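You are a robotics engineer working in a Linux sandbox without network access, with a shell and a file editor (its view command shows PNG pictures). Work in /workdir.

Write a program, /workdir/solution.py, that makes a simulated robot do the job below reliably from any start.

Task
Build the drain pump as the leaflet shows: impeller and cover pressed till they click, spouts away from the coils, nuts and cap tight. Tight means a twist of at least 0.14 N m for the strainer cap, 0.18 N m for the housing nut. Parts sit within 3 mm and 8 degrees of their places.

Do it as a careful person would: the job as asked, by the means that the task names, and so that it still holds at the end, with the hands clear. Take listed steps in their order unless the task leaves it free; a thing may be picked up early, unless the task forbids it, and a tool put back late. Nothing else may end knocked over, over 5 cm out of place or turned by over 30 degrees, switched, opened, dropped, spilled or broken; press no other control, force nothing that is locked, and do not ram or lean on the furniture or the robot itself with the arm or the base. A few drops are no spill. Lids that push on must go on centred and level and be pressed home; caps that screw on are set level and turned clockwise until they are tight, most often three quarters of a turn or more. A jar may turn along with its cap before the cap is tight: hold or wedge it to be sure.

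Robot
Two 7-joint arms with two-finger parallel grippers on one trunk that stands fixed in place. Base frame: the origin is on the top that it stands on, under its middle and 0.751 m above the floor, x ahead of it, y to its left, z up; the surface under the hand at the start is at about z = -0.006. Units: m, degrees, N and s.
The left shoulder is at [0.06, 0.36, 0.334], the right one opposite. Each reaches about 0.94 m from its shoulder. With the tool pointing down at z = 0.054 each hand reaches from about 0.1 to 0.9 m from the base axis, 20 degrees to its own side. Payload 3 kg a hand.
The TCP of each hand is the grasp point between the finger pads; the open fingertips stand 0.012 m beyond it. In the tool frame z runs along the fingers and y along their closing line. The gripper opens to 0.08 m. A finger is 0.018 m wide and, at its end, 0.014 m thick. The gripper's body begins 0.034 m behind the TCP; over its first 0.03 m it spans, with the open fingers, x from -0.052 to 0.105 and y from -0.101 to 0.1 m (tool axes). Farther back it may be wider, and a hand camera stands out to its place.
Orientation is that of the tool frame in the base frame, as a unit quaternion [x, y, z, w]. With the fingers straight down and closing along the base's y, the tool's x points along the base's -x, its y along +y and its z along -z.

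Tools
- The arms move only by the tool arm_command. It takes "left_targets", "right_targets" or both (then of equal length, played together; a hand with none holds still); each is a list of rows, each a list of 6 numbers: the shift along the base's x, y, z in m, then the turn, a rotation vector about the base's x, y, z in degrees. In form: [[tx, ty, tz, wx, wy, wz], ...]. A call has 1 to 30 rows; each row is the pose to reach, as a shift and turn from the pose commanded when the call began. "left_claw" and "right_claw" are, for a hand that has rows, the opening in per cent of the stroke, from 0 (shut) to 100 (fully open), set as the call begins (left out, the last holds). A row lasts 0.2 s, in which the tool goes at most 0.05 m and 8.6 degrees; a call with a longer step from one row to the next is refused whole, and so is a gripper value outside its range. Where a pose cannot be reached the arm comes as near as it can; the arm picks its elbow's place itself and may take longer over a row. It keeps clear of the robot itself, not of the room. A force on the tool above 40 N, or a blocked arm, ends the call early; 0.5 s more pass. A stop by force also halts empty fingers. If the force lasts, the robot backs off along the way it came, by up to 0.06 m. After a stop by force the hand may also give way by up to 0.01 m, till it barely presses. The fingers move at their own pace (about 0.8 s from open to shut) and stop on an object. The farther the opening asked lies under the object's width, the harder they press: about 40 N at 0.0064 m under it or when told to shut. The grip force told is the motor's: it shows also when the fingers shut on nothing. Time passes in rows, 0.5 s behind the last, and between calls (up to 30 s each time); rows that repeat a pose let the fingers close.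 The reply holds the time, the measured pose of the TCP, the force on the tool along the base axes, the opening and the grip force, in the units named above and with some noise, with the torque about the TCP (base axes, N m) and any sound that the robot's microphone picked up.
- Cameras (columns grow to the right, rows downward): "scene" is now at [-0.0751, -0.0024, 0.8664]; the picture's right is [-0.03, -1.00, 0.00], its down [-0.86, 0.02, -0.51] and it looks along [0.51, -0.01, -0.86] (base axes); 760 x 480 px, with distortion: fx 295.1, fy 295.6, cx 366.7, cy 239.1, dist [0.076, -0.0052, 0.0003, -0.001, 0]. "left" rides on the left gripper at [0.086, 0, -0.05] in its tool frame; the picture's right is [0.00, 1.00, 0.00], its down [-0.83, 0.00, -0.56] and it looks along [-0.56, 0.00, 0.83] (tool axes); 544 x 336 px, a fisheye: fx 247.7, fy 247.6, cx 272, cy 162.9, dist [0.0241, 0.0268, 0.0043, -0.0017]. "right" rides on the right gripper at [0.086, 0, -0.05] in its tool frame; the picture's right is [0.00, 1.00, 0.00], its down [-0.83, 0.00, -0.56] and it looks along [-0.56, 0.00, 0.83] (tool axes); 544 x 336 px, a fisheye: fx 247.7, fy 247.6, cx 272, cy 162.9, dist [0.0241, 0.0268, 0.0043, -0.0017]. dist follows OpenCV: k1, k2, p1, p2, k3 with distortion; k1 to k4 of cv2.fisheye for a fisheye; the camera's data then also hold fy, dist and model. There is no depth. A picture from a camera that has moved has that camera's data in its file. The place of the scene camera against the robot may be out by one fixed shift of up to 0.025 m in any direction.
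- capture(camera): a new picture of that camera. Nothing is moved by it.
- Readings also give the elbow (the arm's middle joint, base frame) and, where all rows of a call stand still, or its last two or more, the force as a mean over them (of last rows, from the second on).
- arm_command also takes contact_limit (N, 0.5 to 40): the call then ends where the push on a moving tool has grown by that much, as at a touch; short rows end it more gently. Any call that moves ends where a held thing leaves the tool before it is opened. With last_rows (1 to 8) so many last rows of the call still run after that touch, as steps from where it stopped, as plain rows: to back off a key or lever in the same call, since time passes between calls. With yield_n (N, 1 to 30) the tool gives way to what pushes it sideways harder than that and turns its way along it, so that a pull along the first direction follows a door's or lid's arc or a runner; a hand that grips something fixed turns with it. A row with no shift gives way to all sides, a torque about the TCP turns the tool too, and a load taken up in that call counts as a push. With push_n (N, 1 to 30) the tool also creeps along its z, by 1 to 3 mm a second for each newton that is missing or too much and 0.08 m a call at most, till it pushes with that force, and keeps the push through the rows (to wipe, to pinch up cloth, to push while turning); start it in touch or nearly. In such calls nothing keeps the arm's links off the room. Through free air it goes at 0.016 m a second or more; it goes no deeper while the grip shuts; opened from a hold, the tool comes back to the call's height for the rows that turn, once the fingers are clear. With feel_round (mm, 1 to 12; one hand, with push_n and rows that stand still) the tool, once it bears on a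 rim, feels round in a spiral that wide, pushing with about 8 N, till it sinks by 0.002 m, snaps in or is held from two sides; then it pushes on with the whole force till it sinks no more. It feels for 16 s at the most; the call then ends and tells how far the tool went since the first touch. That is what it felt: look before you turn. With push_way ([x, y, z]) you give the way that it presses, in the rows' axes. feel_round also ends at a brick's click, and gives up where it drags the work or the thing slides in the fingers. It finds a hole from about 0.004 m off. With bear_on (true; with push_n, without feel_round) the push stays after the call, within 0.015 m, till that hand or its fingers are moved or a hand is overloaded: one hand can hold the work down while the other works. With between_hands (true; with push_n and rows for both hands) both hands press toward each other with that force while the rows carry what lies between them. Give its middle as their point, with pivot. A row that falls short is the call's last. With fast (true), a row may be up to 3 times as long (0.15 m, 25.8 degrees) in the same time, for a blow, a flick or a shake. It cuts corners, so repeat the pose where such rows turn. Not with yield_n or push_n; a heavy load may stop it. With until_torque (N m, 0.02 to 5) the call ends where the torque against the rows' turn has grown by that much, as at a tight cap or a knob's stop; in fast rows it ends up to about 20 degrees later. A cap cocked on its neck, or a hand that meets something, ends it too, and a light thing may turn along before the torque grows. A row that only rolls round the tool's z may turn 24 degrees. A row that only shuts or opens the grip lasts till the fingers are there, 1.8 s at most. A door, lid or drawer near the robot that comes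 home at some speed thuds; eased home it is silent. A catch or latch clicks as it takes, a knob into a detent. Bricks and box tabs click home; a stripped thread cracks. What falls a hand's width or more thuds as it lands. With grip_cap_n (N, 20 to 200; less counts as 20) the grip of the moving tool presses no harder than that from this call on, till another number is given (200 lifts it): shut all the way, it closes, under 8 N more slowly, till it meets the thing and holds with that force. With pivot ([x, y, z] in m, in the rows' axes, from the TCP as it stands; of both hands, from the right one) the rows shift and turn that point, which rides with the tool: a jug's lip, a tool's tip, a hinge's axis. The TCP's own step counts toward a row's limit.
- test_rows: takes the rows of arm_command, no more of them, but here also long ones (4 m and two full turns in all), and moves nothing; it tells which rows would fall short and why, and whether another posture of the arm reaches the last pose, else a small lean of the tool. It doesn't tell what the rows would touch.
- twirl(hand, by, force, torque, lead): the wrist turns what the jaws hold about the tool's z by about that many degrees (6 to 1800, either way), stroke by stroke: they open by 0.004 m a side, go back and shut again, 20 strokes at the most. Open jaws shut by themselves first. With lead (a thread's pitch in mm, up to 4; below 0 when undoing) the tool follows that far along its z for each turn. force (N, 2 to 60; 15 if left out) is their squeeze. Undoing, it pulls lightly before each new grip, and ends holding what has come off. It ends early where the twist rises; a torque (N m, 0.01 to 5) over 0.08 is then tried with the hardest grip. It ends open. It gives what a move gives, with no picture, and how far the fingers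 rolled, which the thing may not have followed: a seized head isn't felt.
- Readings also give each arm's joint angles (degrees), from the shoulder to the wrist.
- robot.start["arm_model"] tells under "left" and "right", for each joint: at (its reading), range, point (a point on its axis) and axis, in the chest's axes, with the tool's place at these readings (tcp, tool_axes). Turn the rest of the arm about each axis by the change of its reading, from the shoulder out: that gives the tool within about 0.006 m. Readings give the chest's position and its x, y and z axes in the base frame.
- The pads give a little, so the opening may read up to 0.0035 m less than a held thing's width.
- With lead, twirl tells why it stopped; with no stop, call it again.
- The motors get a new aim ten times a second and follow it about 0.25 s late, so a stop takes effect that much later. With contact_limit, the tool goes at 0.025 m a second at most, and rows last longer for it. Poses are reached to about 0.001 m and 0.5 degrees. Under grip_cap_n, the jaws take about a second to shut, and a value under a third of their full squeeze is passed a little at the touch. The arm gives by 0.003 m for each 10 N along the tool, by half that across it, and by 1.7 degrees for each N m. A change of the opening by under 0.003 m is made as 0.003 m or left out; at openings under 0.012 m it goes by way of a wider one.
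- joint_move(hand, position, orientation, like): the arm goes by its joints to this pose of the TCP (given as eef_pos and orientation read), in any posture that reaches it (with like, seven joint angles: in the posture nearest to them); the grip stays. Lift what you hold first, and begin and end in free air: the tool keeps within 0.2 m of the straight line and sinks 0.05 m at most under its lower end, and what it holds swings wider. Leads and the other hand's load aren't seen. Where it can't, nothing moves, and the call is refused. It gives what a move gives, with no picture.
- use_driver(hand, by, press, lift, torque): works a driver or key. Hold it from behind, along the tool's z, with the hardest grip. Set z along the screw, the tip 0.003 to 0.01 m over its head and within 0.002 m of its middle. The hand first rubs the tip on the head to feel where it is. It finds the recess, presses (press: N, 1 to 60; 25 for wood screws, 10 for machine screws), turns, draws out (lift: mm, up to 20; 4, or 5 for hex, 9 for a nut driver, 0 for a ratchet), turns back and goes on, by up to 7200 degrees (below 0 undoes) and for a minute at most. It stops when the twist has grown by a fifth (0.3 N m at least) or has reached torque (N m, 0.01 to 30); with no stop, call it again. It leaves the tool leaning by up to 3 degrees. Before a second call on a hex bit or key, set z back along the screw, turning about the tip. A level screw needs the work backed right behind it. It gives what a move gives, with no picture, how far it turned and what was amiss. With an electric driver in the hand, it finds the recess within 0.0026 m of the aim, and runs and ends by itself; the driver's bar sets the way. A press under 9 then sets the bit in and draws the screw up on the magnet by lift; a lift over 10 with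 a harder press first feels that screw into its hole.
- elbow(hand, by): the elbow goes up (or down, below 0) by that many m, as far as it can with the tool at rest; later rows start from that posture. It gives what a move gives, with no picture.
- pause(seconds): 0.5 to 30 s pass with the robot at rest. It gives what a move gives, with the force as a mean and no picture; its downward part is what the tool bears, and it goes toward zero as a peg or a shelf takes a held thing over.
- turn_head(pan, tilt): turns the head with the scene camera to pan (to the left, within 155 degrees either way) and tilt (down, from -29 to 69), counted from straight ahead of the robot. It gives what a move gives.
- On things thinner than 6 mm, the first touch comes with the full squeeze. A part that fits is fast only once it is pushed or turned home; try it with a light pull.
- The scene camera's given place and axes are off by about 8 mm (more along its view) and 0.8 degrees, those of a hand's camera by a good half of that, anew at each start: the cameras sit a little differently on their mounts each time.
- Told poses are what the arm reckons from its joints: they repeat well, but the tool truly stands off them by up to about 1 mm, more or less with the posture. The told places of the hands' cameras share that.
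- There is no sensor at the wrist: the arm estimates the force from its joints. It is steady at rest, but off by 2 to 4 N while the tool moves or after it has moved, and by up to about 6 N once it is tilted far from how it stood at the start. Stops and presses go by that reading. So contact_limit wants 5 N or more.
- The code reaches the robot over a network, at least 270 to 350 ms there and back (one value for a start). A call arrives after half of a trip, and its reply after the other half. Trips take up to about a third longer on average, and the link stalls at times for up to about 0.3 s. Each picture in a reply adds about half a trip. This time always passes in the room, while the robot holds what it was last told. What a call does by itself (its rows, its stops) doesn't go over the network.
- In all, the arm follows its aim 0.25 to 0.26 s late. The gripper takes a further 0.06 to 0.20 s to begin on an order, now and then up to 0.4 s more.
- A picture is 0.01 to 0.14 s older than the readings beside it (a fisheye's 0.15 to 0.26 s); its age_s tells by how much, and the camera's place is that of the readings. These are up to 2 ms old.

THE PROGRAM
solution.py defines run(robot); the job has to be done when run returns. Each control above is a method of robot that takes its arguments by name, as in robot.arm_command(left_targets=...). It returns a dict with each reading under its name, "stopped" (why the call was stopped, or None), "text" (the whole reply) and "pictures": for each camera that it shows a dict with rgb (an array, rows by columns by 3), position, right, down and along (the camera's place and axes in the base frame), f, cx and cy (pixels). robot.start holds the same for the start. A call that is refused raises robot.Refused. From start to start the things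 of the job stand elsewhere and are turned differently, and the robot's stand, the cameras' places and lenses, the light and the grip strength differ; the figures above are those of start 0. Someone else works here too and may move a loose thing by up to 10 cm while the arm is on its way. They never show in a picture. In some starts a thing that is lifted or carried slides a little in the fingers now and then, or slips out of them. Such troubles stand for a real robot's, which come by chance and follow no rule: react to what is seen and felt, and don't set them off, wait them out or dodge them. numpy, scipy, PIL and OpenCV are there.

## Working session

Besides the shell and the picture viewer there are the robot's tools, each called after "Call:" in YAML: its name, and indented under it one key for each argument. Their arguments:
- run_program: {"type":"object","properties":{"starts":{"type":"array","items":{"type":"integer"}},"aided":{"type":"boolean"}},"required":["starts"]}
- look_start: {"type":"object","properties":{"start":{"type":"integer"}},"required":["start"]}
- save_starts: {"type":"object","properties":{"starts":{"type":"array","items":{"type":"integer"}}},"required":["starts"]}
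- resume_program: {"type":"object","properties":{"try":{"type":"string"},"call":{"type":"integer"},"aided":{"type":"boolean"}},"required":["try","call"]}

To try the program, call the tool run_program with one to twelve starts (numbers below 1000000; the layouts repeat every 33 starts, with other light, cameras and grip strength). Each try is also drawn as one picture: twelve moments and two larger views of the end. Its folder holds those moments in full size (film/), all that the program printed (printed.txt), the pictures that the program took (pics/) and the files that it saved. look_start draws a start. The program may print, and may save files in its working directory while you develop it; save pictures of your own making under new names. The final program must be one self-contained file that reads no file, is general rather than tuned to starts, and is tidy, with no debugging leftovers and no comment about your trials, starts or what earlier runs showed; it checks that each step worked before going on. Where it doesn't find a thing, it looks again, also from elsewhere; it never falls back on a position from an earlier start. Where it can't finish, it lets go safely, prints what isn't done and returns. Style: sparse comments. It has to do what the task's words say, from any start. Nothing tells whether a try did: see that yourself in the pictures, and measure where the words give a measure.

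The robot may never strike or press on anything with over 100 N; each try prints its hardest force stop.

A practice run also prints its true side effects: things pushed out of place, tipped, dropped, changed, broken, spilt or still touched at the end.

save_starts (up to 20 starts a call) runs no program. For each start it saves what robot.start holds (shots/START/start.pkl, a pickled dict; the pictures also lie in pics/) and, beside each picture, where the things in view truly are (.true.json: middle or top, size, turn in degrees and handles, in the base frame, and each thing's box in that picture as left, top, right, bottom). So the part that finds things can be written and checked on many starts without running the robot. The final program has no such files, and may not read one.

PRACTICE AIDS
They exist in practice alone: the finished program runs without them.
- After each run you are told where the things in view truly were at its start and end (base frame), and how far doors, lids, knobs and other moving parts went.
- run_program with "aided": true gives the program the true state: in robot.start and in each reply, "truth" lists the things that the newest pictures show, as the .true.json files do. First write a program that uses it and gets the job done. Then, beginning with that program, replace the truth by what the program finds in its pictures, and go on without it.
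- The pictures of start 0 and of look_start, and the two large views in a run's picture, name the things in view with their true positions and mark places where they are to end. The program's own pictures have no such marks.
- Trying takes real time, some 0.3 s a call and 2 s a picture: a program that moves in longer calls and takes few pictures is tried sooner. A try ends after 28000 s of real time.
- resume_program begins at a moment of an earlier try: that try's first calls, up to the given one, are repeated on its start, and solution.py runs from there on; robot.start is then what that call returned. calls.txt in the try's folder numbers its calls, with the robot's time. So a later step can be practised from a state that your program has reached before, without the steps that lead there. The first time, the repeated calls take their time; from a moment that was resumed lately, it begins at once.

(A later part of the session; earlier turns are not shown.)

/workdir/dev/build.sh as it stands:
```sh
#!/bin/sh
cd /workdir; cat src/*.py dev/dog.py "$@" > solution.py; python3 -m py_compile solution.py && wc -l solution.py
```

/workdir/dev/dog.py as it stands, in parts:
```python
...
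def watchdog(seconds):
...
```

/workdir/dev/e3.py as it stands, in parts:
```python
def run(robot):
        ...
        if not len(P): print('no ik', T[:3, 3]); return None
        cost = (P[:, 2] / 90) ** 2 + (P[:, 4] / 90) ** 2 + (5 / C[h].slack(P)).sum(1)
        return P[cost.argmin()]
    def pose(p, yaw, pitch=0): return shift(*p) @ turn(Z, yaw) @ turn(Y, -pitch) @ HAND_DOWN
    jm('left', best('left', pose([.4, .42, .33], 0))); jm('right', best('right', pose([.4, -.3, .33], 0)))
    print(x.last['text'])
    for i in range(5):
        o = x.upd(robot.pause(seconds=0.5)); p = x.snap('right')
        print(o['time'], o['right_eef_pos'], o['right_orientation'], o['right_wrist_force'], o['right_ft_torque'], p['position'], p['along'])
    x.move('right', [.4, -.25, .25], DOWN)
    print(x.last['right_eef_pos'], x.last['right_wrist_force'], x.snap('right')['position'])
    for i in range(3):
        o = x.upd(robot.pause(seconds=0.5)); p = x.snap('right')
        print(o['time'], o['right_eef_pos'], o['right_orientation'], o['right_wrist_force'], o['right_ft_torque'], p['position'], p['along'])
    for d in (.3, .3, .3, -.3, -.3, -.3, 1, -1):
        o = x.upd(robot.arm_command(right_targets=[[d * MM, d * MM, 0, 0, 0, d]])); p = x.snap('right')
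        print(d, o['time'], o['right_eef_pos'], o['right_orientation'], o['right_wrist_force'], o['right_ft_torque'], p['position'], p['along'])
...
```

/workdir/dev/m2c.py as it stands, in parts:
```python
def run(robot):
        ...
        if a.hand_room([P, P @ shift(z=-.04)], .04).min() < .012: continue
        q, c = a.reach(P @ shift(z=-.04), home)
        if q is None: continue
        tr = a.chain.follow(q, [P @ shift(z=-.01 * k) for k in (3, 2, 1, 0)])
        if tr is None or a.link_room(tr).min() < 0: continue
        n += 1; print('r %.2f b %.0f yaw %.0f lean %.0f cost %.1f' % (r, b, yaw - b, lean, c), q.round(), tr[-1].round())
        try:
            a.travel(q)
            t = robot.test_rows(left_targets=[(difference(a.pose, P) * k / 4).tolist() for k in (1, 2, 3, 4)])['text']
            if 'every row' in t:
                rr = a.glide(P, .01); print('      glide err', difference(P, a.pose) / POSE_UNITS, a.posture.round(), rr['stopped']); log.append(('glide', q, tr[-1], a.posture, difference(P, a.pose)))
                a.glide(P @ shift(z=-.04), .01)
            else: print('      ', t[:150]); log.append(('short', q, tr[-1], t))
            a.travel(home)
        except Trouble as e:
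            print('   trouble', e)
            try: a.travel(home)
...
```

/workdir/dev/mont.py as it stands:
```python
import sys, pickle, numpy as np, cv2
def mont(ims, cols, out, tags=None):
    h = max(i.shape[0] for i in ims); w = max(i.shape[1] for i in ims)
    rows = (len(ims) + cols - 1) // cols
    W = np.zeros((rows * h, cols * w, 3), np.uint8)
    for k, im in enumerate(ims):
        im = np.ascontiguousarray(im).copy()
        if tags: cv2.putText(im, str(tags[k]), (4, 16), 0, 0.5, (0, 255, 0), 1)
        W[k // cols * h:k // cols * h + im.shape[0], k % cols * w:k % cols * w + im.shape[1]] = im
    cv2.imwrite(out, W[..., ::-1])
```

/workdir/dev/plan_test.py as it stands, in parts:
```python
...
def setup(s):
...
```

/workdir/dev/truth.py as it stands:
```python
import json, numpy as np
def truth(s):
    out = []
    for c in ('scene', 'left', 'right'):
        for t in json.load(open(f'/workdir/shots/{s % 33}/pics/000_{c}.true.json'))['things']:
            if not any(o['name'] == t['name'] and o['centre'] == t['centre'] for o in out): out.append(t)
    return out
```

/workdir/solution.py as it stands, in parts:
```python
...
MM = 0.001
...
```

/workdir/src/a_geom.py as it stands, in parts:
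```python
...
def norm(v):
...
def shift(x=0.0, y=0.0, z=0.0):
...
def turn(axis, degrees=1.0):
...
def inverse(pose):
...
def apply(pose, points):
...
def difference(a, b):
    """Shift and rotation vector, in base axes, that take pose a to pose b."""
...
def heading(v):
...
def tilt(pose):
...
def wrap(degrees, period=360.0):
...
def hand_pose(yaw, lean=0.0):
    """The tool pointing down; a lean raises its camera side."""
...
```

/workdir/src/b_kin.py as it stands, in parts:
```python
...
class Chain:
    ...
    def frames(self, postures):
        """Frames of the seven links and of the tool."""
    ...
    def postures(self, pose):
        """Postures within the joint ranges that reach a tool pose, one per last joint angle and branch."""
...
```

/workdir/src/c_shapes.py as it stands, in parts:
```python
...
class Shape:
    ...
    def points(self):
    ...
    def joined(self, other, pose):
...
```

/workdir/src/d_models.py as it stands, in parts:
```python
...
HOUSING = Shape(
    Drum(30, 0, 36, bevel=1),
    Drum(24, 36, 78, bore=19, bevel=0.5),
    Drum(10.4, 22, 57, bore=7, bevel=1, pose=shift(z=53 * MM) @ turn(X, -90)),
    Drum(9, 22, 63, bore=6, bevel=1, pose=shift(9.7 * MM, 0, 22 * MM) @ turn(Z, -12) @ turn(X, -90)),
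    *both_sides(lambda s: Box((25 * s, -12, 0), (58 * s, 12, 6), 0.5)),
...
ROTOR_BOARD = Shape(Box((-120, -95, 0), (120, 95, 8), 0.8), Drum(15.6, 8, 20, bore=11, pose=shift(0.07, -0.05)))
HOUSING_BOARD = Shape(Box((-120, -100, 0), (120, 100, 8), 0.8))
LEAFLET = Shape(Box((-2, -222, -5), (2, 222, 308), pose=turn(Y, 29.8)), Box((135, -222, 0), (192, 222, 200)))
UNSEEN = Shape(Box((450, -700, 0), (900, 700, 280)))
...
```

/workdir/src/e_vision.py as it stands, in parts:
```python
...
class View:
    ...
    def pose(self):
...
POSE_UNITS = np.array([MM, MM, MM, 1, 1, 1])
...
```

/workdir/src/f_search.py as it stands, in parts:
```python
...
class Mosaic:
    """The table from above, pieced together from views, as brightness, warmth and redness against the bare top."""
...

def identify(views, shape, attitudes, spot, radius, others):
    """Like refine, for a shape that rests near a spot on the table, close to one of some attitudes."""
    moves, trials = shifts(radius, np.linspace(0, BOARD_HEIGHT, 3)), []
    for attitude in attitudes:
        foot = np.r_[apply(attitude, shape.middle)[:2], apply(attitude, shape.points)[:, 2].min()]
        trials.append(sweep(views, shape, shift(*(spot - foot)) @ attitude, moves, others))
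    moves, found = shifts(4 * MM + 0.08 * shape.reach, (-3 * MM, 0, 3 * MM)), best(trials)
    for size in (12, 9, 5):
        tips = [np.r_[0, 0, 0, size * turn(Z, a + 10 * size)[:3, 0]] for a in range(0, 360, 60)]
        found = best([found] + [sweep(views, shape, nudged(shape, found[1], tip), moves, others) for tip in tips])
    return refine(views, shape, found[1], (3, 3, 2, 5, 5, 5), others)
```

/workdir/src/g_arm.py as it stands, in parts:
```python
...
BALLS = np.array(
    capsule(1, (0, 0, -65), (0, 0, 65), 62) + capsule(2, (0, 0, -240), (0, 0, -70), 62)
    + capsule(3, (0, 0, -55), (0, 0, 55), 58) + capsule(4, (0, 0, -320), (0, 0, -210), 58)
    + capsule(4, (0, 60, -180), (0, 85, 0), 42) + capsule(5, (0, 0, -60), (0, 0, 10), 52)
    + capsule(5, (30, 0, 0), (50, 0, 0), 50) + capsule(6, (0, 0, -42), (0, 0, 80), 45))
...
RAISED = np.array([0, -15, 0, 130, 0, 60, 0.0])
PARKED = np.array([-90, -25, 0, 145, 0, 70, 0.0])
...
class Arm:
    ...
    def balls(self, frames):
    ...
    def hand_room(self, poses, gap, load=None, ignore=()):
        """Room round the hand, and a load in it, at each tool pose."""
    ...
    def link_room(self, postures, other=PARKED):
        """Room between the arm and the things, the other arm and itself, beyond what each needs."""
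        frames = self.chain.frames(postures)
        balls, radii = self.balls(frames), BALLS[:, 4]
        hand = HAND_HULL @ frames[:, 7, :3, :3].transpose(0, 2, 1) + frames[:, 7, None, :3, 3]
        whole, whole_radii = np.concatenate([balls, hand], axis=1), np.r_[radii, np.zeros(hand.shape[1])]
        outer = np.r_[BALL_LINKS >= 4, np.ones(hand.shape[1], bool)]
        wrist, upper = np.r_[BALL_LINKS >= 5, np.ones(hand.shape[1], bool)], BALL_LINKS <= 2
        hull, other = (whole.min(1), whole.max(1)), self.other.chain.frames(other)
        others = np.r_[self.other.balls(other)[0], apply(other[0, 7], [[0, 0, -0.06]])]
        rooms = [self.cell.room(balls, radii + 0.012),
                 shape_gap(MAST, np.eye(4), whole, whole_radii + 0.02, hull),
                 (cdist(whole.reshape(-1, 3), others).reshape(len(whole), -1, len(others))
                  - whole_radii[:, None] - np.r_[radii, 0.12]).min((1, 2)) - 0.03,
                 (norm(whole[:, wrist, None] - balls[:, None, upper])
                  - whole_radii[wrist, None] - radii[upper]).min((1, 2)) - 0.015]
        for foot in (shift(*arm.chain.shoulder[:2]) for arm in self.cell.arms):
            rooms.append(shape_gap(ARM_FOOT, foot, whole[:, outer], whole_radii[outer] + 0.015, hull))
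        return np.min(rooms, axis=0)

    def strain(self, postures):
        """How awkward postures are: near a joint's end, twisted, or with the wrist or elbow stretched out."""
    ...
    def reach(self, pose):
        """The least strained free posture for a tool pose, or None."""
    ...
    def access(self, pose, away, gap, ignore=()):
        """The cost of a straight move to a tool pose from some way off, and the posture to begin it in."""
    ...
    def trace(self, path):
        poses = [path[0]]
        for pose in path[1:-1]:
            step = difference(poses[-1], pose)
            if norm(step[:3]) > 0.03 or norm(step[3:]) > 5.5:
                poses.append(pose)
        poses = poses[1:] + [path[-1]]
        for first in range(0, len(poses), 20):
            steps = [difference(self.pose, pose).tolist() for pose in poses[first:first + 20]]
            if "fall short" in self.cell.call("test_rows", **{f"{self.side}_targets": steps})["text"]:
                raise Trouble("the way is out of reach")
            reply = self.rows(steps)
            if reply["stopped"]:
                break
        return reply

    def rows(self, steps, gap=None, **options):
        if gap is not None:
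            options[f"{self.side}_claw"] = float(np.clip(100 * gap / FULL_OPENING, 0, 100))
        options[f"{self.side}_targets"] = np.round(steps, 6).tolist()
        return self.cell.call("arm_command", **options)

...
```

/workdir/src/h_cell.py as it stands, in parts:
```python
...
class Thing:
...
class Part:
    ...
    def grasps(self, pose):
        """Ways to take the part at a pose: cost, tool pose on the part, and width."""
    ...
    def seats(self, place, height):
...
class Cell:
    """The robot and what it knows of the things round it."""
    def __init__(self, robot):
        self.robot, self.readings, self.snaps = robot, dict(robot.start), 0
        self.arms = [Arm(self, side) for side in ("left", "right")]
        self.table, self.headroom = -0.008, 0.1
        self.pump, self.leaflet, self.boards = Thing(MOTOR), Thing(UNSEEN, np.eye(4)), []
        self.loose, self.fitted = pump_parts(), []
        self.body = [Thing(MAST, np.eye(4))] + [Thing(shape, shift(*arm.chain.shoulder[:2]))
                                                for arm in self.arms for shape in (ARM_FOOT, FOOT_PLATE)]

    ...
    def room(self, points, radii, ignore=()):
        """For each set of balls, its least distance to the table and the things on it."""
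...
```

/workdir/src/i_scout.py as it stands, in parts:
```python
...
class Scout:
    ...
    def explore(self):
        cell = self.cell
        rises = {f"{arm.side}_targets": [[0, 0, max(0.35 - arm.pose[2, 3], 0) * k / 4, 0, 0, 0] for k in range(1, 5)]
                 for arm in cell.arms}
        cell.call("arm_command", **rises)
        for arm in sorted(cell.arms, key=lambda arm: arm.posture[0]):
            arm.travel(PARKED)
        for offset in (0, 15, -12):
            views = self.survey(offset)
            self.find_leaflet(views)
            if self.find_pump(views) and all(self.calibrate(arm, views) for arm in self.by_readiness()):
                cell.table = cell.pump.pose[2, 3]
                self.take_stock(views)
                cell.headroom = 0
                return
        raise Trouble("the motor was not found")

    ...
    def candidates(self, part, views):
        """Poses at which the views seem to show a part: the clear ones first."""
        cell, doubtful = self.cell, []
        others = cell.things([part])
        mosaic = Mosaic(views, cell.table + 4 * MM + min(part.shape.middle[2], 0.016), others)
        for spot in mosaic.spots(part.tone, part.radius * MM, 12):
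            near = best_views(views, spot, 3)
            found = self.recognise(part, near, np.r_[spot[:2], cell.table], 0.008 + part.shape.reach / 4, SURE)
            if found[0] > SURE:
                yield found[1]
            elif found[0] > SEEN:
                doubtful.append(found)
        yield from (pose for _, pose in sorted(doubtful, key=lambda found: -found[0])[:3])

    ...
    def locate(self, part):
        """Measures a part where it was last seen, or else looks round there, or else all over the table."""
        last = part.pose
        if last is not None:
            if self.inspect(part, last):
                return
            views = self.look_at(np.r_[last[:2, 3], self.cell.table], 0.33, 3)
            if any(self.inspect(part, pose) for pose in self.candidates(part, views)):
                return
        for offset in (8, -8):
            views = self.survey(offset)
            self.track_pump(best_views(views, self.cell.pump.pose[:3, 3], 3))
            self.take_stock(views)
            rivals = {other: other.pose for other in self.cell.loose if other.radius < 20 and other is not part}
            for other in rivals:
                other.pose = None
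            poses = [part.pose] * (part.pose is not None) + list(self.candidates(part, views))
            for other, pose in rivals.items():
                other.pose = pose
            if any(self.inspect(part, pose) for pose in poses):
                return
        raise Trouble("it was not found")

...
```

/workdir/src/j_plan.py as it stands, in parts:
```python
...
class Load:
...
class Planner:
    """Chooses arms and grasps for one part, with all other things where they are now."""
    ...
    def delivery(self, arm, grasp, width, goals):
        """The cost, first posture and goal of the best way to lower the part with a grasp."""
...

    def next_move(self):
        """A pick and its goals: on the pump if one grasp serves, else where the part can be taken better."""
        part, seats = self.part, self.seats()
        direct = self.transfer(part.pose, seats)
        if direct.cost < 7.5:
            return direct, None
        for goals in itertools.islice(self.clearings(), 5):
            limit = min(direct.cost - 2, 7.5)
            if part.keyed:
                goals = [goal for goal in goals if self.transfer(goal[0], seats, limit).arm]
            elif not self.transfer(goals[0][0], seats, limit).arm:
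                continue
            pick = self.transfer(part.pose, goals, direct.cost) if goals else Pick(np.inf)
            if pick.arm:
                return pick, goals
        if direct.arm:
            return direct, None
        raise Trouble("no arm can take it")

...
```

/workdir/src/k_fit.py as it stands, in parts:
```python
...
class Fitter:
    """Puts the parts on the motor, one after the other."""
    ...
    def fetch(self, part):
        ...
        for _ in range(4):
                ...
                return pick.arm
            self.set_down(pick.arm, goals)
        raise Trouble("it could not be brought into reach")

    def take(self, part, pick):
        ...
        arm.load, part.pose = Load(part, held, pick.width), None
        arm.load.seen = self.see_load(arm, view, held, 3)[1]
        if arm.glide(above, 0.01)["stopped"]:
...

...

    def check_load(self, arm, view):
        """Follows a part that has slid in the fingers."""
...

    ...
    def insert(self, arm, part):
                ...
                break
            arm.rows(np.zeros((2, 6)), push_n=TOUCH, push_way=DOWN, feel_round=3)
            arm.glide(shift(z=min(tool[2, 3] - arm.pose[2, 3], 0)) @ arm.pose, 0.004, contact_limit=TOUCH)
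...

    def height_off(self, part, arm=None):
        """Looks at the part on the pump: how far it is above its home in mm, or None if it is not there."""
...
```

```bash
cd /workdir && cat dev/load.py dev/dog.py dev/showpics.py; ls runs | tr '\n' ' '; ps aux | grep python | head
```

```text
import glob, pickle, sys, time
sys.path.insert(0, '/workdir/dev')
for _f in sorted(glob.glob('/workdir/src/*.py')): exec(compile(open(_f).read(), _f, 'exec'))
from mont import mont
from truth import truth
np.set_printoptions(precision=4, suppress=True, linewidth=170)
def quat_pose(st, h):
    T = np.eye(4); T[:3, :3] = Rotation.from_quat(st[h + '_orientation']).as_matrix(); T[:3, 3] = st[h + '_eef_pos']; return T
def cam_pose(p):
    T = np.eye(4); T[:3, :3] = Rotation.from_matrix(np.c_[p['right'], p['down'], p['along']]).as_matrix(); T[:3, 3] = p['position']; return T
def told_mount(h):
    return placed(turn([-26.84, -26.79, 87.0] if h == 'left' else [-26.78, -26.80, 87.02]), np.array([85.7, -0.4, -51.85] if h == 'left' else [85.65, 1.05, -51.8]) * MM)
def views31():
    S = pickle.load(open('/workdir/runs/004_start31/shots.pkl', 'rb'))
    cams = {h: Camera(S[0], told_mount(h)) for h in ('left', 'right')}
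    for h, x in (('left', [9.10,-1.71,-5.08,-0.305,-0.412,-0.186]), ('right', [-2.13,3.95,6.2,-0.105,-0.11,-0.347])):
        cams[h].mount = stepped(cams[h].told, np.array(x) * [MM, MM, MM, 1, 1, 1])
    return S, cams, [View(cams[s['cam']], s, s['state'][s['cam'] + '_finger_gap']) for s in S]
def ortho(v, pose, xr, yr, z, s=4, grid=10, gam=.6):
    gx, gy = np.meshgrid(np.arange(xr[0] * s, xr[1] * s) / s, np.arange(yr[1] * s, yr[0] * s, -1) / s)
    P = apply(pose, np.stack([gx, gy, 0 * gx + z], -1) * MM)
    im = (255 * (sample(v.image, v.pixels(P)) / 255) ** gam).astype(np.uint8)
    for x in range(-200, 200, grid):
        for y in range(-200, 200, grid):
            cv2.circle(im, (int((x - xr[0]) * s), int((yr[1] - y) * s)), 1 + (x % 50 == 0 and y % 50 == 0), (0, 255, 0) if x and y else (255, 0, 0), -1)
    return im
def overlay(v, items, size=400, pad=1.25, gam=.7, dots=True):
    sh, T = items[0]
    c = v.pixels(apply(T, sh.middle)); r = abs(v.pixels(apply(T, sh.points)) - c).max() * pad + 2; k = size / 2 / r
    M = np.array([[k, 0, size / 2 - k * c[0]], [0, k, size / 2 - k * c[1]]])
    im = (255 * (np.clip(cv2.warpAffine(v.image, M, (size, size), flags=cv2.INTER_CUBIC), 0, 255) / 255) ** gam).astype(np.uint8)
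    for sh, T in items if dots else []:
        rows, ol = sh.edges(apply(inverse(T), v.pose[:3, 3]), 2000); ol = ol > .4
        for p, o in zip((v.pixels(apply(T, rows[:, 0])) - c) * k + size / 2, ol):
            cv2.circle(im, tuple(np.round(p * 4).astype(int)), 4, (0, 255, 0) if o else (255, 0, 255), -1, cv2.LINE_AA, 2)
    return im[::-1, ::-1]
import types, os
SH = {'pump motor': MOTOR, 'magnet rotor': ROTOR, 'brass bearing': BEARING, 'red pump seal': SEAL, 'pump housing': HOUSING, 'blue strainer': STRAINER, 'white impeller': IMPELLER, 'strainer cap': CAP, 'housing nut': NUT, 'yellow terminal cover': COVER, 'pump leaflet': LEAFLET, 'rotor board': ROTOR_BOARD, 'housing board': HOUSING_BOARD}
def true_pose(t):
    n = t['name']; T = shift(*t['centre']) @ turn(Z, t['yaw'] + (90 if 'board' in n or 'leaf' in n else 0)) @ shift(z=-t['size'][2] / 2)
    return T @ shift(y={'pump motor': .0125, 'pump housing': -.017}.get(n, 0))
def survey_data(s):
    D = pickle.load(open(sorted(glob.glob(f'/workdir/runs/*_start{s}/survey.pkl'))[-1], 'rb')); st = D['start']
    cams = {h: Camera(st['pictures'][h], inverse(quat_pose(st, h)) @ cam_pose(st['pictures'][h])) for h in ('left', 'right')}
    V = [View(cams[h], p, r[h + '_finger_gap']) for _, h, p, r in D['pics']]
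    return types.SimpleNamespace(start=st, cams=cams, S=V[:D['n']], C=V[D['n']:], truth=D['truth'], T={t['name']: true_pose(t) for t in D['truth']})
import signal
def _bark(*a): raise SystemExit('WATCHDOG')
def watchdog(seconds):
    signal.signal(signal.SIGALRM, _bark); signal.alarm(seconds)
watchdog(900)
import sys, pickle; sys.path.insert(0, '/workdir/dev')
from mont import mont
P = pickle.load(open(sys.argv[1] + '/pics.pkl', 'rb'))
ids = [int(x) for x in sys.argv[2:]] or range(len(P))
print([p[0] for p in P])
mont([P[i][2]['rgb'][::-1, ::-1][:, 72:472] for i in ids], 3, '/workdir/v/a.png', [P[i][0] for i in ids])
agent     4362  0.0  0.0   4320  2664 ?        S    10:27   0:00 grep python
```

```bash
cd /workdir && cat > /tmp/p1.py <<'E'
import sys; sys.argv=['x']
__name__='x'
exec(open('/workdir/dev/plan_test.py').read())
t=time.time(); F,R=setup(3); c=F.cell; print('setup',time.time()-t,flush=True)
p=c.loose[0]; print(p.pose, c.pump.pose)
pl=Planner(F.scout,p); G=p.grasps(p.pose); print(len(G),flush=True)
for arm in c.arms:
  for cost,g,w in G[:6]:
    t=time.time(); tool=p.pose@g; q=arm.reach(tool); t1=time.time()
    a=arm.access(tool,APPROACH*Z,w+OPEN_BY,[]); t2=time.time()
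    print(arm.side,cost,q is not None,a[0],arm.hand_room(tool,w+OPEN_BY),round(t1-t,3),round(t2-t1,3),flush=True)
  t=time.time(); d=pl.delivery(arm,G[0][1],G[0][2],pl.seats()); print(d[0],time.time()-t)
E
timeout 100 python3 /tmp/p1.py
```

```text
setup 0.05222129821777344
[[ 1.     0.     0.     0.156]
 [ 0.     1.     0.     0.036]
 [-0.     0.     1.    -0.007]
 [ 0.     0.     0.     1.   ]] [[-0.5592  0.829   0.      0.3774]
 [-0.829  -0.5592  0.     -0.231 ]
 [ 0.      0.      1.     -0.007 ]
 [ 0.      0.      0.      1.    ]]
912
left 0.0 False inf [-0.0116] 0.004 0.003
left 1.799871734614089e-43 False inf [0.0054] 0.003 0.003
left 8.039190398102983e-13 False inf [0.0025] 0.003 0.003
left 8.039190398102986e-13 False inf [-0.0116] 0.003 0.003
left 8.039190398102989e-13 False inf [0.0054] 0.003 0.003
left 8.039190398103002e-13 False inf [0.0054] 0.003 0.003
inf 0.08218932151794434
right 0.0 False inf [-0.0116] 0.003 0.003
right 1.799871734614089e-43 False inf [0.0054] 0.003 0.003
right 8.039190398102983e-13 False inf [0.0025] 0.003 0.003
right 8.039190398102986e-13 False inf [-0.0116] 0.003 0.003
right 8.039190398102989e-13 False inf [0.0054] 0.003 0.003
right 8.039190398103002e-13 False inf [0.0054] 0.003 0.003
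inf 0.06836342811584473
```

```bash
cd /workdir && cat > /tmp/p1.py <<'E'
import sys; sys.argv=['x']
__name__='x'
exec(open('/workdir/dev/plan_test.py').read())
t=time.time(); F,R=setup(3); c=F.cell
p=c.loose[0]
G=p.grasps(p.pose)
for arm in c.arms:
  print(arm.side, arm.link_room(PARKED[None]), arm.link_room(RAISED[None]))
  for cost,g,w in G[:24:3]:
    tool=p.pose@g; Q=arm.chain.postures(tool); 
    if len(Q):
        s=arm.strain(Q); q=Q[s.argmin()]
        print(len(Q),s.min(),q.round(),arm.link_room(q[None]), c.room(arm.balls(arm.chain.frames(q)),BALLS[:,4]+.012))
  tool=c.pump.pose@shift(z=.1)@hand_pose(0);Q=arm.chain.postures(tool); s=arm.strain(Q); q=Q[s.argmin()]; print(s.min(),q.round(),arm.link_room(q[None]))
print(c.leaflet.pose)
E
timeout 100 python3 /tmp/p1.py
```

```text
left [-0.04] [-0.04]
110 2.023599036699362 [108.  13. -23. 162.  43.   8.  42.] [-0.0489] [-0.0409]
100 2.0361671137835646 [108.  13. -23. 162.  43.   8.  57.] [-0.0489] [-0.0409]
102 2.0567573677300297 [108.  13. -23. 162.  43.   8.  72.] [-0.0489] [-0.0409]
120 1.97717707367705 [ -1.  27.  57. 158. -74.  24.  96.] [-0.04] [-0.04]
120 1.8396276665624274 [ -1.  27.  57. 158. -74.  24. -99.] [-0.04] [-0.04]
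108 1.917549744484503 [  -1.   27.   57.  158.  -74.   24. -174.] [-0.04] [-0.04]
106 1.88326403019879 [  -1.   27.   57.  158.  -74.   24. -159.] [-0.04] [-0.04]
96 1.8620875596105533 [ -1.  27.  57. 158. -74.  24.  51.] [-0.04] [-0.04]
0.28948764700453516 [ 63.  39.  -1.  99.   1.  42. -63.] [-0.04]
right [-0.04] [-0.04]
73 1.024587976823095 [112.  20. -28. 151.  39.  15.  48.] [-0.0631] [-0.0551]
80 1.0147615765610578 [112.  20. -28. 151.  39.  15.  33.] [-0.0631] [-0.0551]
80 1.0078539090501206 [112.  20. -28. 151.  39.  15.  18.] [-0.0631] [-0.0551]
60 1.0658109242638392 [112.  20. -28. 151.  39.  15.  78.] [-0.0631] [-0.0551]
73 0.9496426067770583 [ 40.  20.  28. 151. -39.  15. -30.] [-0.04] [-0.04]
80 0.9768510232472222 [ 40.  20.  28. 151. -39.  15.  45.] [-0.04] [-0.04]
76 0.9677407894178861 [ 40.  20.  28. 151. -39.  15.  30.] [-0.04] [-0.04]
62 1.0546871856322284 [  35.   21.   32.  150.  -43.   16. -177.] [-0.04] [-0.04]
2.9010920857185947 [ -74.   14.   84.  163.  -44.   21. -183.] [-0.04]
[[ 0.9962 -0.0872  0.      0.5089]
 [ 0.0872  0.9962  0.     -0.1523]
 [ 0.      0.      1.     -0.0075]
 [ 0.      0.      0.      1.    ]]
```

```bash
cd /workdir && sed -i 's/rooms = \[self.cell.room(balls, radii + 0.012),/rooms = [self.cell.room(balls, radii + 0.012, self.cell.body),/' src/g_arm.py && (timeout 200 python3 dev/plan_test.py 0 1 2 > /tmp/a.txt 2>&1 & timeout 200 python3 dev/plan_test.py 3 4 5 > /tmp/b.txt 2>&1; wait; cat /tmp/a.txt /tmp/b.txt)
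```

```text
0: | rot L6:2.1 | bea L6:2.2 | imp R12:2.2 pl0 | sea R6:2.5 pl0 | hou L12:1.8 | nut L0:1.9 sl70/0.3 | nut L12:2.0 sl70/0.4 | str R0:2.1 | cap L0:1.3 sl120/0.3 | cov R30:3.4 pr20 28
1: | rot L12:2.6 | bea L6:1.8 | imp L6:2.3 pl0 | sea L12:2.9 pl0 | hou L18:2.2 | nut R18:2.2 sl70/1.0 | nut L24:5.8 sl70/0.3 | str L6:2.0 | cap R18:2.2 sl120/0.3 | cov R36:3.9 pl28 33
2: | rot L36:6.8 | bea R6:2.2 | imp R0:1.7 pr0 | sea L18:3.6 pr0 | hou R0:1.8 | nut L6:1.6 sr70/0.3 | nut L24:3.6 sr70/0.4 | str R6:2.1 | cap L6:1.9 sr120/0.3 | cov L42:4.6 pl20 26
3: | rot L12:2.6 | bea L6:2.1 | imp L0:1.6 pl0 | sea L6:2.9 pl0 | hou R6:1.9 | nut R36:3.5 sr70/0.5 | nut R36:4.2> L6:1.5 sl70/0.3 | str R6:2.2 | cap L30:3.1 sl120/0.3 | cov L36:4.0 pl20 38
4: | rot L12:2.5 | bea R6:2.0 | imp R0:1.8 pr0 | sea R12:3.0 pr0 | hou L6:1.9 | nut L0:1.5 sr70/0.5 | nut L12:3.1 sr70/0.3 | str R48:6.1 | cap L6:1.6 sr120/0.3 | cov !!!no arm can take it 72
5: | rot !!!no arm can take it | bea R6:2.2 | imp R6:1.8 pl0 | sea R6:2.6 pl0 | hou R6:1.6 | nut L12:2.2 sl70/0.3 | nut R42:4.5 sr70/0.4 | str L6:2.6 | cap L6:1.5 sl120/0.3 | cov L36:4.3 pr20 65
```

```bash
cd /workdir && (nohup timeout 1500 python3 dev/plan_test.py $(seq 6 19) > /tmp/a.txt 2>&1 &) ; (nohup timeout 1500 python3 dev/plan_test.py $(seq 20 32) > /tmp/b.txt 2>&1 &) ; sed -n 1,45p dev/mlib.py; df -h /workdir /tmp | cat; ls -la runs/026_start33 runs/025_start24; head -5 runs/025_start24/calls.txt | cut -c1-200
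```

```text
# ---- dev only
import pickle, time, types
SH = {'pump motor': MOTOR, 'magnet rotor': ROTOR, 'brass bearing': BEARING, 'red pump seal': SEAL, 'pump housing': HOUSING, 'blue strainer': STRAINER, 'white impeller': IMPELLER, 'strainer cap': CAP, 'housing nut': NUT, 'yellow terminal cover': COVER, 'pump leaflet': LEAFLET, 'rotor board': ROTOR_BOARD, 'housing board': HOUSING_BOARD}
def true_pose(t):
    n = t['name']; T = shift(*t['centre']) @ turn(Z, t['yaw'] + (90 if 'board' in n or 'leaf' in n else 0)) @ shift(z=-t['size'][2] / 2)
    return T @ shift(y={'pump motor': .0125, 'pump housing': -.017}.get(n, 0))
np.set_printoptions(precision=2, suppress=True, linewidth=170)
class Dev:
    def __init__(s, robot, ckpt=None):
        s.robot = robot; s.n = 0; s.pics = []
        if ckpt:
            d = pickle.load(open(ckpt, 'rb')); now = dict(robot.start); s.n = d['n']
            fake = types.SimpleNamespace(start=d['start']); s.start = d['start']
            s.c = Cell(fake); s.c.robot = robot; s.c.readings.update(d['readings']); s.c.table = d['table']
            s.c.things = [Thing(n, SH[n.rstrip('12')], p) for n, p in d['things']]
            for a, m in zip(s.c.arms, d['mounts']): a.camera.mount = m
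            s.v = d['v']
        else:
            s.start = robot.start; s.c = Cell(robot); s.v = {}
            for t in robot.start['truth']:
                n = t['name']
                if any(o.name.rstrip('12') == n and norm(o.pose[:3, 3] - true_pose(t)[:3, 3]) < .003 for o in s.c.things): continue
                if 'nut' in n: n += str(1 + sum('nut' in o.name for o in s.c.things))
                s.c.things.append(Thing(n, SH[t['name']], true_pose(t)))
        s.t = {t.name.split()[-1] if 'board' not in t.name else t.name: t for t in s.c.things}
        if not ckpt: s.c.table = s.t['motor'].pose[2, 3]
        s.L, s.R = s.c.arms
        raw = s.c.call
        def call(control, **a):
            s.n += 1
            r = raw(control, **a)
            if control == 'capture':
                s.pics.append((s.n, a['camera'], r['pictures'][a['camera']], {k: v for k, v in s.c.readings.items() if k not in ('pictures', 'arm_model')}))
            return r
        s.c.call = call
    def ckpt(s, name):
        rd = {k: v for k, v in s.c.readings.items() if k != 'pictures'}
        pickle.dump(dict(n=s.n, start=dict(s.start), readings=rd, table=s.c.table, things=[(t.name, t.pose) for t in s.c.things], mounts=[a.camera.mount for a in s.c.arms], v=s.v), open(name + '.pkl', 'wb'))
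        pickle.dump(s.pics, open('pics.pkl', 'wb'))
        print('CKPT', name, 'call', s.n, 'time', s.c.readings['time'])
    def go(s, arm, pose):
        q, c = arm.reach(pose)
        if q is None: raise Trouble('unreachable')
        arm.travel(q)
    def say(s, arm, r, tag, ref=None):
Filesystem      Size  Used Avail Use% Mounted on
/dev/vda        252G  2.2G   79G   3% /
/dev/vda        252G  2.2G   79G   3% /
runs/025_start24:
total 17948
drwxr-xr-x  4 agent agent     4096 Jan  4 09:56 .
drwxr-xr-x 37 agent agent     4096 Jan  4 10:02 ..
-rw-r--r--  1 agent agent  2204885 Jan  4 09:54 c11.pkl
-rw-r--r--  1 agent agent  2204998 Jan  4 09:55 c12.pkl
-rw-r--r--  1 agent agent     9902 Jan  1  1970 calls.txt
drwxr-xr-x  2 agent agent     4096 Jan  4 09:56 film
-rw-r--r--  1 agent agent  1192997 Jan  1  1970 film.png
drwxr-xr-x  2 agent agent     4096 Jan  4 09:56 pics
-rw-r--r--  1 agent agent 12677865 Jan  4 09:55 pics.pkl
-rw-r--r--  1 agent agent     6101 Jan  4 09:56 printed.txt
-rw-r--r--  1 agent agent    49037 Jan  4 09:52 solution.py

runs/026_start33:
total 18868
drwxr-xr-x  4 agent agent     4096 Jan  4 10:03 .
drwxr-xr-x 37 agent agent     4096 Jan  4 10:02 ..
-rw-r--r--  1 agent agent     1561 Jan  1  1970 calls.txt
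drwxr-xr-x  2 agent agent     4096 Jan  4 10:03 film
-rw-r--r--  1 agent agent  1600307 Jan  1  1970 film.png
drwxr-xr-x  2 agent agent     4096 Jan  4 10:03 pics
-rw-r--r--  1 agent agent       37 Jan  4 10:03 printed.txt
-rw-r--r--  1 agent agent    51962 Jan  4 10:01 solution.py
-rw-r--r--  1 agent agent 17640614 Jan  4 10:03 survey.pkl
1 2.0 s joint_move
2 3.8 s joint_move
3 4.1 s capture
4 7.1 s joint_move
5 7.4 s capture
```

```bash
cd /workdir && cat > dev/wrap.py <<'E'
# ---- dev only
import pickle, time, types, traceback, sys, os
np.set_printoptions(precision=2, suppress=True, linewidth=200)
KEY={'rotor':'magnet rotor','bearing':'brass bearing','impeller':'white impeller','seal':'red pump seal','housing':'pump housing','nut':'housing nut','strainer':'blue strainer','cap':'strainer cap','cover':'yellow terminal cover'}
def true_pose(t):
    n = t['name']; T = shift(*t['centre']) @ turn(Z, t['yaw'] + (90 if 'board' in n or 'leaf' in n else 0)) @ shift(z=-t['size'][2] / 2)
    return T @ shift(y={'pump motor': .0125, 'pump housing': -.017}.get(n, 0))
D = types.SimpleNamespace(n=0, calls=[], truth={}, depth=0, log=None, cell=None, ck={}, t0=time.time())
def log(*a):
    print(f"{D.n:4d} {D.cell.readings['time']:6.0f}s", '  ' * D.depth, *a, file=D.log, flush=True)
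def note_truth(r):
    for t in r.get('truth') or []:
        k = t['name']
        if 'nut' in k:
            same = [u for u in r['truth'] if u['name'] == k]; old = D.truth.get(k, [])
            keep = [o for o in old if all(norm(np.subtract(o['centre'], u['centre'])) > .003 for u in same)]
            D.truth[k] = (same + keep)[:4]
        else: D.truth[k] = [t]
def terr(part, pose):
    ts = D.truth.get(KEY[part.name.split()[-1]])
    if not ts or pose is None: return ''
    m = apply(pose, part.shape.middle); t = min(ts, key=lambda t: norm(m - t['centre']))
    if part.shape is HOUSING: m = apply(pose, [0, .017, .039])
    return f"err {(m - t['centre']) / MM} tilt {tilt(pose):.1f}/{t['tilt']} yaw {heading(pose[:3, 0]):.1f}/{t['yaw']}"
def perr():
    ts = D.truth.get('pump motor')
    if not ts or D.cell.pump.pose is None: return ''
    return f"pump err {(difference(true_pose(ts[0]), D.cell.pump.pose) / POSE_UNITS)[[0, 1, 2, 5]]}"
def onpump(part):
    ts, m = D.truth.get(KEY[part.name.split()[-1]]), D.truth.get('pump motor')
    if not ts or not m: return ''
    M = true_pose(m[0]); t = min(ts, key=lambda t: norm(apply(M, np.r_[part.place, part.home] * MM) - t['centre']))
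    c = apply(inverse(M), t['centre']) / MM - np.r_[part.place, part.shape.middle[2] / MM] - (0, 17 * (part.shape is HOUSING), 0)
    return f"TRUE on pump {c} home {part.home} tilt {t['tilt']} yaw {wrap(t['yaw'] - m[0]['yaw']):.1f}"
def state(F):
    c = F.cell; m = F.scout.mosaic
    return dict(n=D.n, table=c.table, headroom=c.headroom, pump=c.pump.pose, leaflet=(c.leaflet.shape is LEAFLET, c.leaflet.pose), boards=[(b.shape is ROTOR_BOARD, b.pose) for b in c.boards],
                loose={p.name: (p.pose, p.place) for p in c.loose}, fitted={p.name: (p.pose, p.place) for p in c.fitted}, mounts=[a.camera.mount for a in c.arms], snaps=c.snaps,
                loads=[a.load and (a.load.part.name, a.load.pose, a.load.width, a.load.seen) for a in c.arms], truth=dict(D.truth),
                readings={k: v for k, v in c.readings.items() if k not in ('pictures', 'arm_model', 'truth', 'text')})
def restore(F, s, mosaic=None):
    c = F.cell; D.n = s['n']; D.truth = dict(s['truth']); c.table, c.headroom, c.pump.pose, c.snaps = s['table'], s['headroom'], s['pump'], s['snaps']; c.readings.update(s['readings'])
    c.leaflet = Thing(LEAFLET if s['leaflet'][0] else UNSEEN, s['leaflet'][1]); c.boards = [Thing(ROTOR_BOARD if r else HOUSING_BOARD, p) for r, p in s['boards']]
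    parts = {p.name: p for p in c.loose}
    for p in list(c.loose):
        if p.name in s['fitted']:
            p.pose, p.place = s['fitted'][p.name]; c.pump.shape = c.pump.shape.joined(p.shape, p.seats(p.place, p.home)[0]); c.loose.remove(p); c.fitted.append(p)
        else: p.pose, p.place = s['loose'][p.name]
    for a, m, l in zip(c.arms, s['mounts'], s['loads']): a.camera.mount = m; a.load = l and Load(parts[l[0]], *l[1:])
    if mosaic:
        m = F.scout.mosaic = Mosaic.__new__(Mosaic); m.__dict__.update(mosaic)
    return parts
def traced(cls, name, after=None, before=None):
    if not hasattr(cls, name): return
    f = getattr(cls, name)
    def g(self, *a, **k):
        if before: log(name, before(self, *a))
        D.depth += 1; t = time.time()
        try: r = f(self, *a, **k)
        except Trouble as e:
            D.depth -= 1; log(name, 'TROUBLE', e); raise
        D.depth -= 1
        if after: log(name, '->', after(self, r, *a), f'[{time.time() - t:.0f}]')
        return r
    setattr(cls, name, g)
def instrument():
    raw = Cell.call
    def call(self, control, **a):
        D.cell = self; D.n += 1
        try: r = raw(self, control, **a)
        except Trouble as e:
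            D.calls.append((control, a, str(e), None)); log('REFUSED', str(e)[:200]); raise
        note_truth(r); keep = {k: v for k, v in r.items() if k != 'pictures'}
        if control == 'capture':
            p = dict(r['pictures'][a['camera']]); p['rgb'] = cv2.imencode('.png', p['rgb'])[1]; keep['pictures'] = {a['camera']: p}
        D.calls.append((control, a, keep, state(D.F) if control == 'capture' else None))
        heard = [l for l in r['text'].splitlines() if 'heard' in l or 'out of reach' in l or 'felt' in l]
        if control == 'arm_command':
            h = 'left' if 'left_targets' in a else 'right'; P = np.array(r[h + '_eef_pos'])
            if self.pump.pose is not None and norm((P - self.pump.pose[:3, 3])[:2]) < .09: P = apply(inverse(self.pump.pose), P)
            o = {k: (round(v, 1) if isinstance(v, float) else v) for k, v in a.items() if 'targets' not in k and k != 'push_way'}
            log('.', h[0], len(a[h + '_targets']), np.array(a[h + '_targets'][-1]) / POSE_UNITS, o, 'at', P / MM, 'F', r[h + '_wrist_force'], 'Tz', r[h + '_ft_torque'][2], 'gap', r[h + '_finger_gap'], r[h + '_gripper_force'], r['stopped'] or '', *heard)
        elif r.get('stopped') or heard: log('.', control, r['stopped'], *heard)
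        return r
    Cell.call = call
    traced(Scout, 'explore', lambda s, r: '\n' + '\n'.join(f'      {p.name} {"NONE" if p.pose is None else terr(p, p.pose)}' for p in s.cell.loose))
    traced(Scout, 'find_pump', lambda s, r, v: f'{r} {perr()}')
    traced(Scout, 'calibrate', lambda s, r, a, v: f'{a.side} {r} {difference(a.camera.told, a.camera.mount) / POSE_UNITS} {perr()}')
    traced(Scout, 'recognise', lambda s, r, p, v, *a: f'{p.name} {len(v)} {r[0]:.2f} {terr(p, r[1])}')
    traced(Scout, 'inspect', lambda s, r, p, *a: f'{r} {terr(p, p.pose)}')
    traced(Scout, 'track_pump', lambda s, r, v: f'{len(v)} {perr()}')
    traced(Scout, 'survey', None, lambda s, o: o)
    traced(Planner, 'next_move', lambda s, r: f'{r[0].arm.side} cost {r[0].cost:.1f} lean {180 - tilt(r[0].grasp):.0f} {"direct" if r[1] is None else "STAGED"}')
    traced(Fitter, 'take', lambda s, r, p, k: terr(p, k.arm.pose @ k.arm.load.pose), lambda s, p, k: '')
    traced(Fitter, 'see_load', lambda s, r, arm, view, *a: f'{r[0]:.2f} {terr(arm.load.part, view.tool @ r[1])}')
    traced(Fitter, 'check_load', lambda s, r, arm, view: terr(arm.load.part, view.tool @ arm.load.pose))
    for n in ('insert', 'set_down', 'recover', 'press', 'screw', 'let_go', 'hover'): traced(Fitter, n, None, lambda *a: '')
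    traced(Fitter, 'height_off', lambda s, r, p, *a: f'{r if r is None else round(r, 1)} {terr(p, p.pose)} {onpump(p)}')
    def ck(s, p):
        D.ck[p.name] = state(s); return '======== ' + p.name
    traced(Fitter, 'install', lambda s, r, p: f'DONE {p.name} {onpump(p)}', ck)
    g = globals(); rf = g['refine']
    def refine_(views, shape, *a, **k):
        r = rf(views, shape, *a, **k)
        if sys._getframe(1).f_code.co_name not in ('identify', '<genexpr>'): log('refine', sys._getframe(1).f_code.co_name, f'{r[0]:.2f}')
        return r
    g['refine'] = refine_
    init = Fitter.__init__
    def init_(self, robot):
        init(self, robot); D.F = self; D.cell = self.cell; D.start = dict(robot.start); note_truth(robot.start)
    Fitter.__init__ = init_
def resumed(robot, path, name):
    d = pickle.load(open(f'/workdir/runs/{path}/rec.pkl', 'rb'))
    F = Fitter(types.SimpleNamespace(start=d['start'])); F.cell.robot = robot
    return F, restore(F, d['ck'][name], d['mosaic'])
main = run
def run(robot):
    watchdog(LIMIT); D.log = open('log.txt', 'w'); instrument()
    try: main(robot)
    except BaseException:
        traceback.print_exc(file=D.log); print(traceback.format_exc()[-400:])
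    finally:
        signal.alarm(0); log('END', f'{time.time() - D.t0:.0f}'); m = D.F.scout.mosaic
        pickle.dump(dict(start=D.start, calls=D.calls, ck=D.ck, n0=D.n - len(D.calls), mosaic=m and dict(points=m.points.astype(np.float32), top=m.top, seen=m.seen)), open('rec.pkl', 'wb'))
LIMIT = 2400
E
dev/build.sh dev/wrap.py; cat /tmp/a.txt /tmp/b.txt
```

```text
1921 solution.py
```

Call:
run_program:
  starts: [36,40,63,33]
  aided: true

```text
start 36: the program ran to its end; ended at 656 s after 294 calls; force stops 1, the hardest at 43 N; side effects: none; picture: runs/027_start36/film.png
truly, at the start (base frame, m): pump motor middle [0.367, -0.224, 0.033], turned -124.0 degrees; magnet rotor middle [0.156, 0.036, 0.026], turned -68.0 degrees; brass bearing middle [0.4, 0.081, 0.007], turned -15.0 degrees; red pump seal middle [0.281, 0.019, 0.005], turned -93.0 degrees; pump housing middle [0.344, -0.553, 0.04], turned 87.0 degrees; blue strainer middle [0.231, 0.173, 0.018], turned -36.0 degrees; white impeller middle [0.406, -0.068, 0.002], turned -176.0 degrees; strainer cap middle [0.224, -0.378, 0.015], turned 99.0 degrees; housing nut middle [0.165, -0.516, 0.004], turned 121.0 degrees; housing nut middle [0.185, -0.46, 0.004], turned -9.0 degrees; yellow terminal cover middle [0.227, 0.103, 0.01], turned -163.0 degrees; pump leaflet middle [0.604, -0.144, 0.125], turned -85.0 degrees; rotor board middle [0.294, 0.049, 0.003], turned -86.0 degrees
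truly, at the end (base frame, m): pump motor middle [0.367, -0.224, 0.033], turned -124.0 degrees; magnet rotor middle [0.377, -0.231, 0.046], turned 5.0 degrees; brass bearing middle [0.377, -0.231, 0.059], turned -49.0 degrees; red pump seal middle [0.377, -0.232, 0.057], turned -72.0 degrees; pump housing middle [0.384, -0.239, 0.104], turned -136.0 degrees; blue strainer middle [0.231, 0.173, 0.018], turned -36.0 degrees; white impeller middle [0.377, -0.23, 0.076], turned 146.0 degrees; strainer cap middle [0.224, -0.378, 0.015], turned 99.0 degrees; housing nut middle [0.165, -0.516, 0.004], turned 121.0 degrees; housing nut middle [0.185, -0.46, 0.004], turned -9.0 degrees; yellow terminal cover middle [0.227, 0.103, 0.01], turned -163.0 degrees; pump leaflet middle [0.604, -0.144, 0.125], turned -85.0 degrees; housing board middle [0.326, -0.46, -0.003], turned -86.0 degrees; rotor board middle [0.294, 0.05, 0.003], turned -86.0 degrees
housing: it does not sit in its place
                    ~~~~~~~~~~~~~~~^^^^^^^^^^^^^
  File "solution.py", line 1289, in candidates
    mosaic = Mosaic(views, cell.table + 4 * MM + min(part.shape.middle[2], 0.016), others)
  File "solution.py", line 650, in __init__
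    tone = (total / weights[..., None] @ TONES)[tuple(nearest)].astype(np.float32)
                    ~~~~~~~^^^^^^^^^^^
TypeError: 'float' object is not subscriptable

start 40: the program ran to its end; ended at 713 s after 365 calls; force stops 1, the hardest at 40 N; side effects: none; picture: runs/027_start40/film.png
truly, at the start (base frame, m): pump motor middle [0.274, 0.05, 0.03], turned 13.0 degrees; brass bearing middle [0.349, 0.225, 0.004], turned 31.0 degrees; red pump seal middle [0.349, 0.356, 0.003], turned 26.0 degrees; pump housing middle [0.412, -0.261, 0.037], turned 142.0 degrees; blue strainer middle [0.355, 0.28, 0.023], turned -88.0 degrees; white impeller middle [0.457, 0.198, -0.001], turned -48.0 degrees; strainer cap middle [0.272, -0.109, 0.013], turned 121.0 degrees; housing nut middle [0.261, -0.283, 0.009], turned -29.0 degrees; housing nut middle [0.197, -0.306, 0.001], turned -106.0 degrees; yellow terminal cover middle [0.283, 0.302, 0.007], turned -104.0 degrees; pump leaflet middle [0.615, 0.144, 0.123], turned -84.0 degrees; rotor board middle [0.316, 0.311, 0.0], turned -88.0 degrees; housing board middle [0.336, -0.198, -0.006], turned -88.0 degrees
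truly, at the end (base frame, m): pump motor middle [0.274, 0.05, 0.03], turned 13.0 degrees; brass bearing middle [0.272, 0.063, 0.057], turned 30.0 degrees; red pump seal middle [0.276, 0.059, 0.058], turned 28.0 degrees; pump housing middle [0.412, -0.261, 0.037], turned 142.0 degrees; blue strainer middle [0.355, 0.28, 0.023], turned -88.0 degrees; white impeller middle [0.272, 0.063, 0.073], turned -108.0 degrees; strainer cap middle [0.272, -0.109, 0.013], turned 121.0 degrees; housing nut middle [0.261, -0.283, 0.009], turned -29.0 degrees; housing nut middle [0.197, -0.306, 0.001], turned -106.0 degrees; yellow terminal cover middle [0.283, 0.302, 0.007], turned -104.0 degrees
seal: it is not home
seal: it is not home
seal: it is not home
seal: it is not home
seal: it is not home
seal: it is not home
seal: it is not home
seal: it is not home
Stopped: the seal could not be fitted. Not done: seal, housing, first housing nut, second housing nut, strainer, strainer cap, terminal cover.

start 63: the program ran to its end; ended at 1701 s after 962 calls; force stops 0; side effects: none; picture: runs/027_start63/film.png
truly, at the start (base frame, m): pump motor middle [0.378, 0.24, 0.038], turned 42.0 degrees; magnet rotor middle [0.309, 0.428, 0.039], turned 19.0 degrees; brass bearing middle [0.38, 0.616, 0.004], turned -170.0 degrees; red pump seal middle [0.286, 0.524, 0.01], turned -33.0 degrees; pump housing middle [0.449, -0.004, 0.045], turned 60.0 degrees; blue strainer middle [0.166, 0.438, 0.023], turned -131.0 degrees; white impeller middle [0.445, 0.524, 0.007], turned 86.0 degrees; strainer cap middle [0.304, 0.042, 0.02], turned -78.0 degrees; housing nut middle [0.157, -0.011, 0.009], turned -66.0 degrees; housing nut middle [0.193, -0.071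, 0.009], turned 105.0 degrees; yellow terminal cover middle [0.2, 0.568, 0.015], turned 107.0 degrees; pump leaflet middle [0.636, 0.245, 0.13], turned -85.0 degrees; rotor board middle [0.304, 0.486, 0.008], turned -87.0 degrees; housing board middle [0.352, -0.023, 0.002], turned -76.0 degrees
truly, at the end (base frame, m): pump motor middle [0.379, 0.237, 0.038], turned 41.0 degrees; red pump seal middle [0.371, 0.247, 0.062], turned -99.0 degrees; pump housing middle [0.36, 0.26, 0.097], turned 41.0 degrees; blue strainer middle [0.166, 0.438, 0.023], turned -131.0 degrees; white impeller middle [0.371, 0.246, 0.081], turned 69.0 degrees; strainer cap middle [0.304, 0.042, 0.02], turned -78.0 degrees; housing nut middle [0.324, 0.206, 0.075], turned 66.0 degrees; housing nut middle [0.418, 0.287, 0.075], turned 94.0 degrees; housing board middle [0.352, -0.023, 0.002], turned -76.0 degrees; rotor board middle [0.304, 0.486, 0.008], turned -87.0 degrees; pump leaflet middle [0.636, 0.245, 0.13], turned -85.0 degrees
seal: it is not home
second housing nut: the arm did not arrive: stopped in row 3 (left hand): the held thing left the tool; the commanded pose is now the measured one
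second housing nut: arm_command was refused: row 1 steps farther than a row can; nothing moved
second housing nut: it did not get tight
second housing nut: it did not get tight
()
           ~~~~~~~~~~~~^^
    nap()
    ~~~^^
       ~~~~~~~~~~~~~^^^^^^^^^^^^^^^^^^^^
  File "solution.py", line 1793, in _bark
    def _bark(*a): raise SystemExit('WATCHDOG')
                   ^^^^^^^^^^^^^^^^^^^^^^^^^^^^
SystemExit: WATCHDOG

start 33: the program ran to its end; ended at 1581 s after 736 calls; force stops 0; side effects: dp nut1 is still touched; picture: runs/027_start33/film.png
truly, at the start (base frame, m): pump motor middle [0.321, -0.039, 0.036], turned 139.0 degrees; magnet rotor middle [0.473, 0.107, 0.029], turned -44.0 degrees; brass bearing middle [0.466, 0.203, 0.002], turned -80.0 degrees; red pump seal middle [0.294, 0.247, 0.009], turned 161.0 degrees; pump housing middle [0.479, -0.358, 0.043], turned 176.0 degrees; blue strainer middle [0.365, 0.334, 0.021], turned -137.0 degrees; white impeller middle [0.292, 0.336, 0.005], turned -48.0 degrees; strainer cap middle [0.248, -0.237, 0.019], turned -149.0 degrees; housing nut middle [0.326, -0.343, 0.015], turned 44.0 degrees; housing nut middle [0.335, -0.392, 0.015], turned 117.0 degrees; yellow terminal cover middle [0.218, 0.261, 0.013], turned 63.0 degrees; pump leaflet middle [0.625, -0.057, 0.129], turned -86.0 degrees; housing board middle [0.351, -0.297, 0.0], turned -88.0 degrees; rotor board middle [0.32, 0.215, 0.006], turned -87.0 degrees
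truly, at the end (base frame, m): pump motor middle [0.323, -0.036, 0.036], turned 136.0 degrees; pump housing middle [0.303, -0.058, 0.095], turned 137.0 degrees; blue strainer middle [0.365, 0.334, 0.021], turned -137.0 degrees; strainer cap middle [0.248, -0.237, 0.019], turned -149.0 degrees; housing nut middle [0.359, -0.088, 0.073], turned 157.0 degrees; housing nut middle [0.269, -0.002, 0.078], turned 159.0 degrees; yellow terminal cover middle [0.218, 0.261, 0.013], turned 63.0 degrees; rotor board middle [0.32, 0.215, 0.006], turned -87.0 degrees; housing board middle [0.351, -0.297, 0.0], turned -88.0 degrees; pump leaflet middle [0.625, -0.057, 0.129], turned -86.0 degrees
seal: it is not home
housing: the fingers did not close on it properly
first housing nut: it did not get tight
()
           ~~~~~~~~~~~~^^
    nap()
    ~~~^^
       ~~~~~~~~~~~~~^^^^^^^^^^^^^^^^^^^^
  File "solution.py", line 1793, in _bark
    def _bark(*a): raise SystemExit('WATCHDOG')
                   ^^^^^^^^^^^^^^^^^^^^^^^^^^^^
SystemExit: WATCHDOG
```

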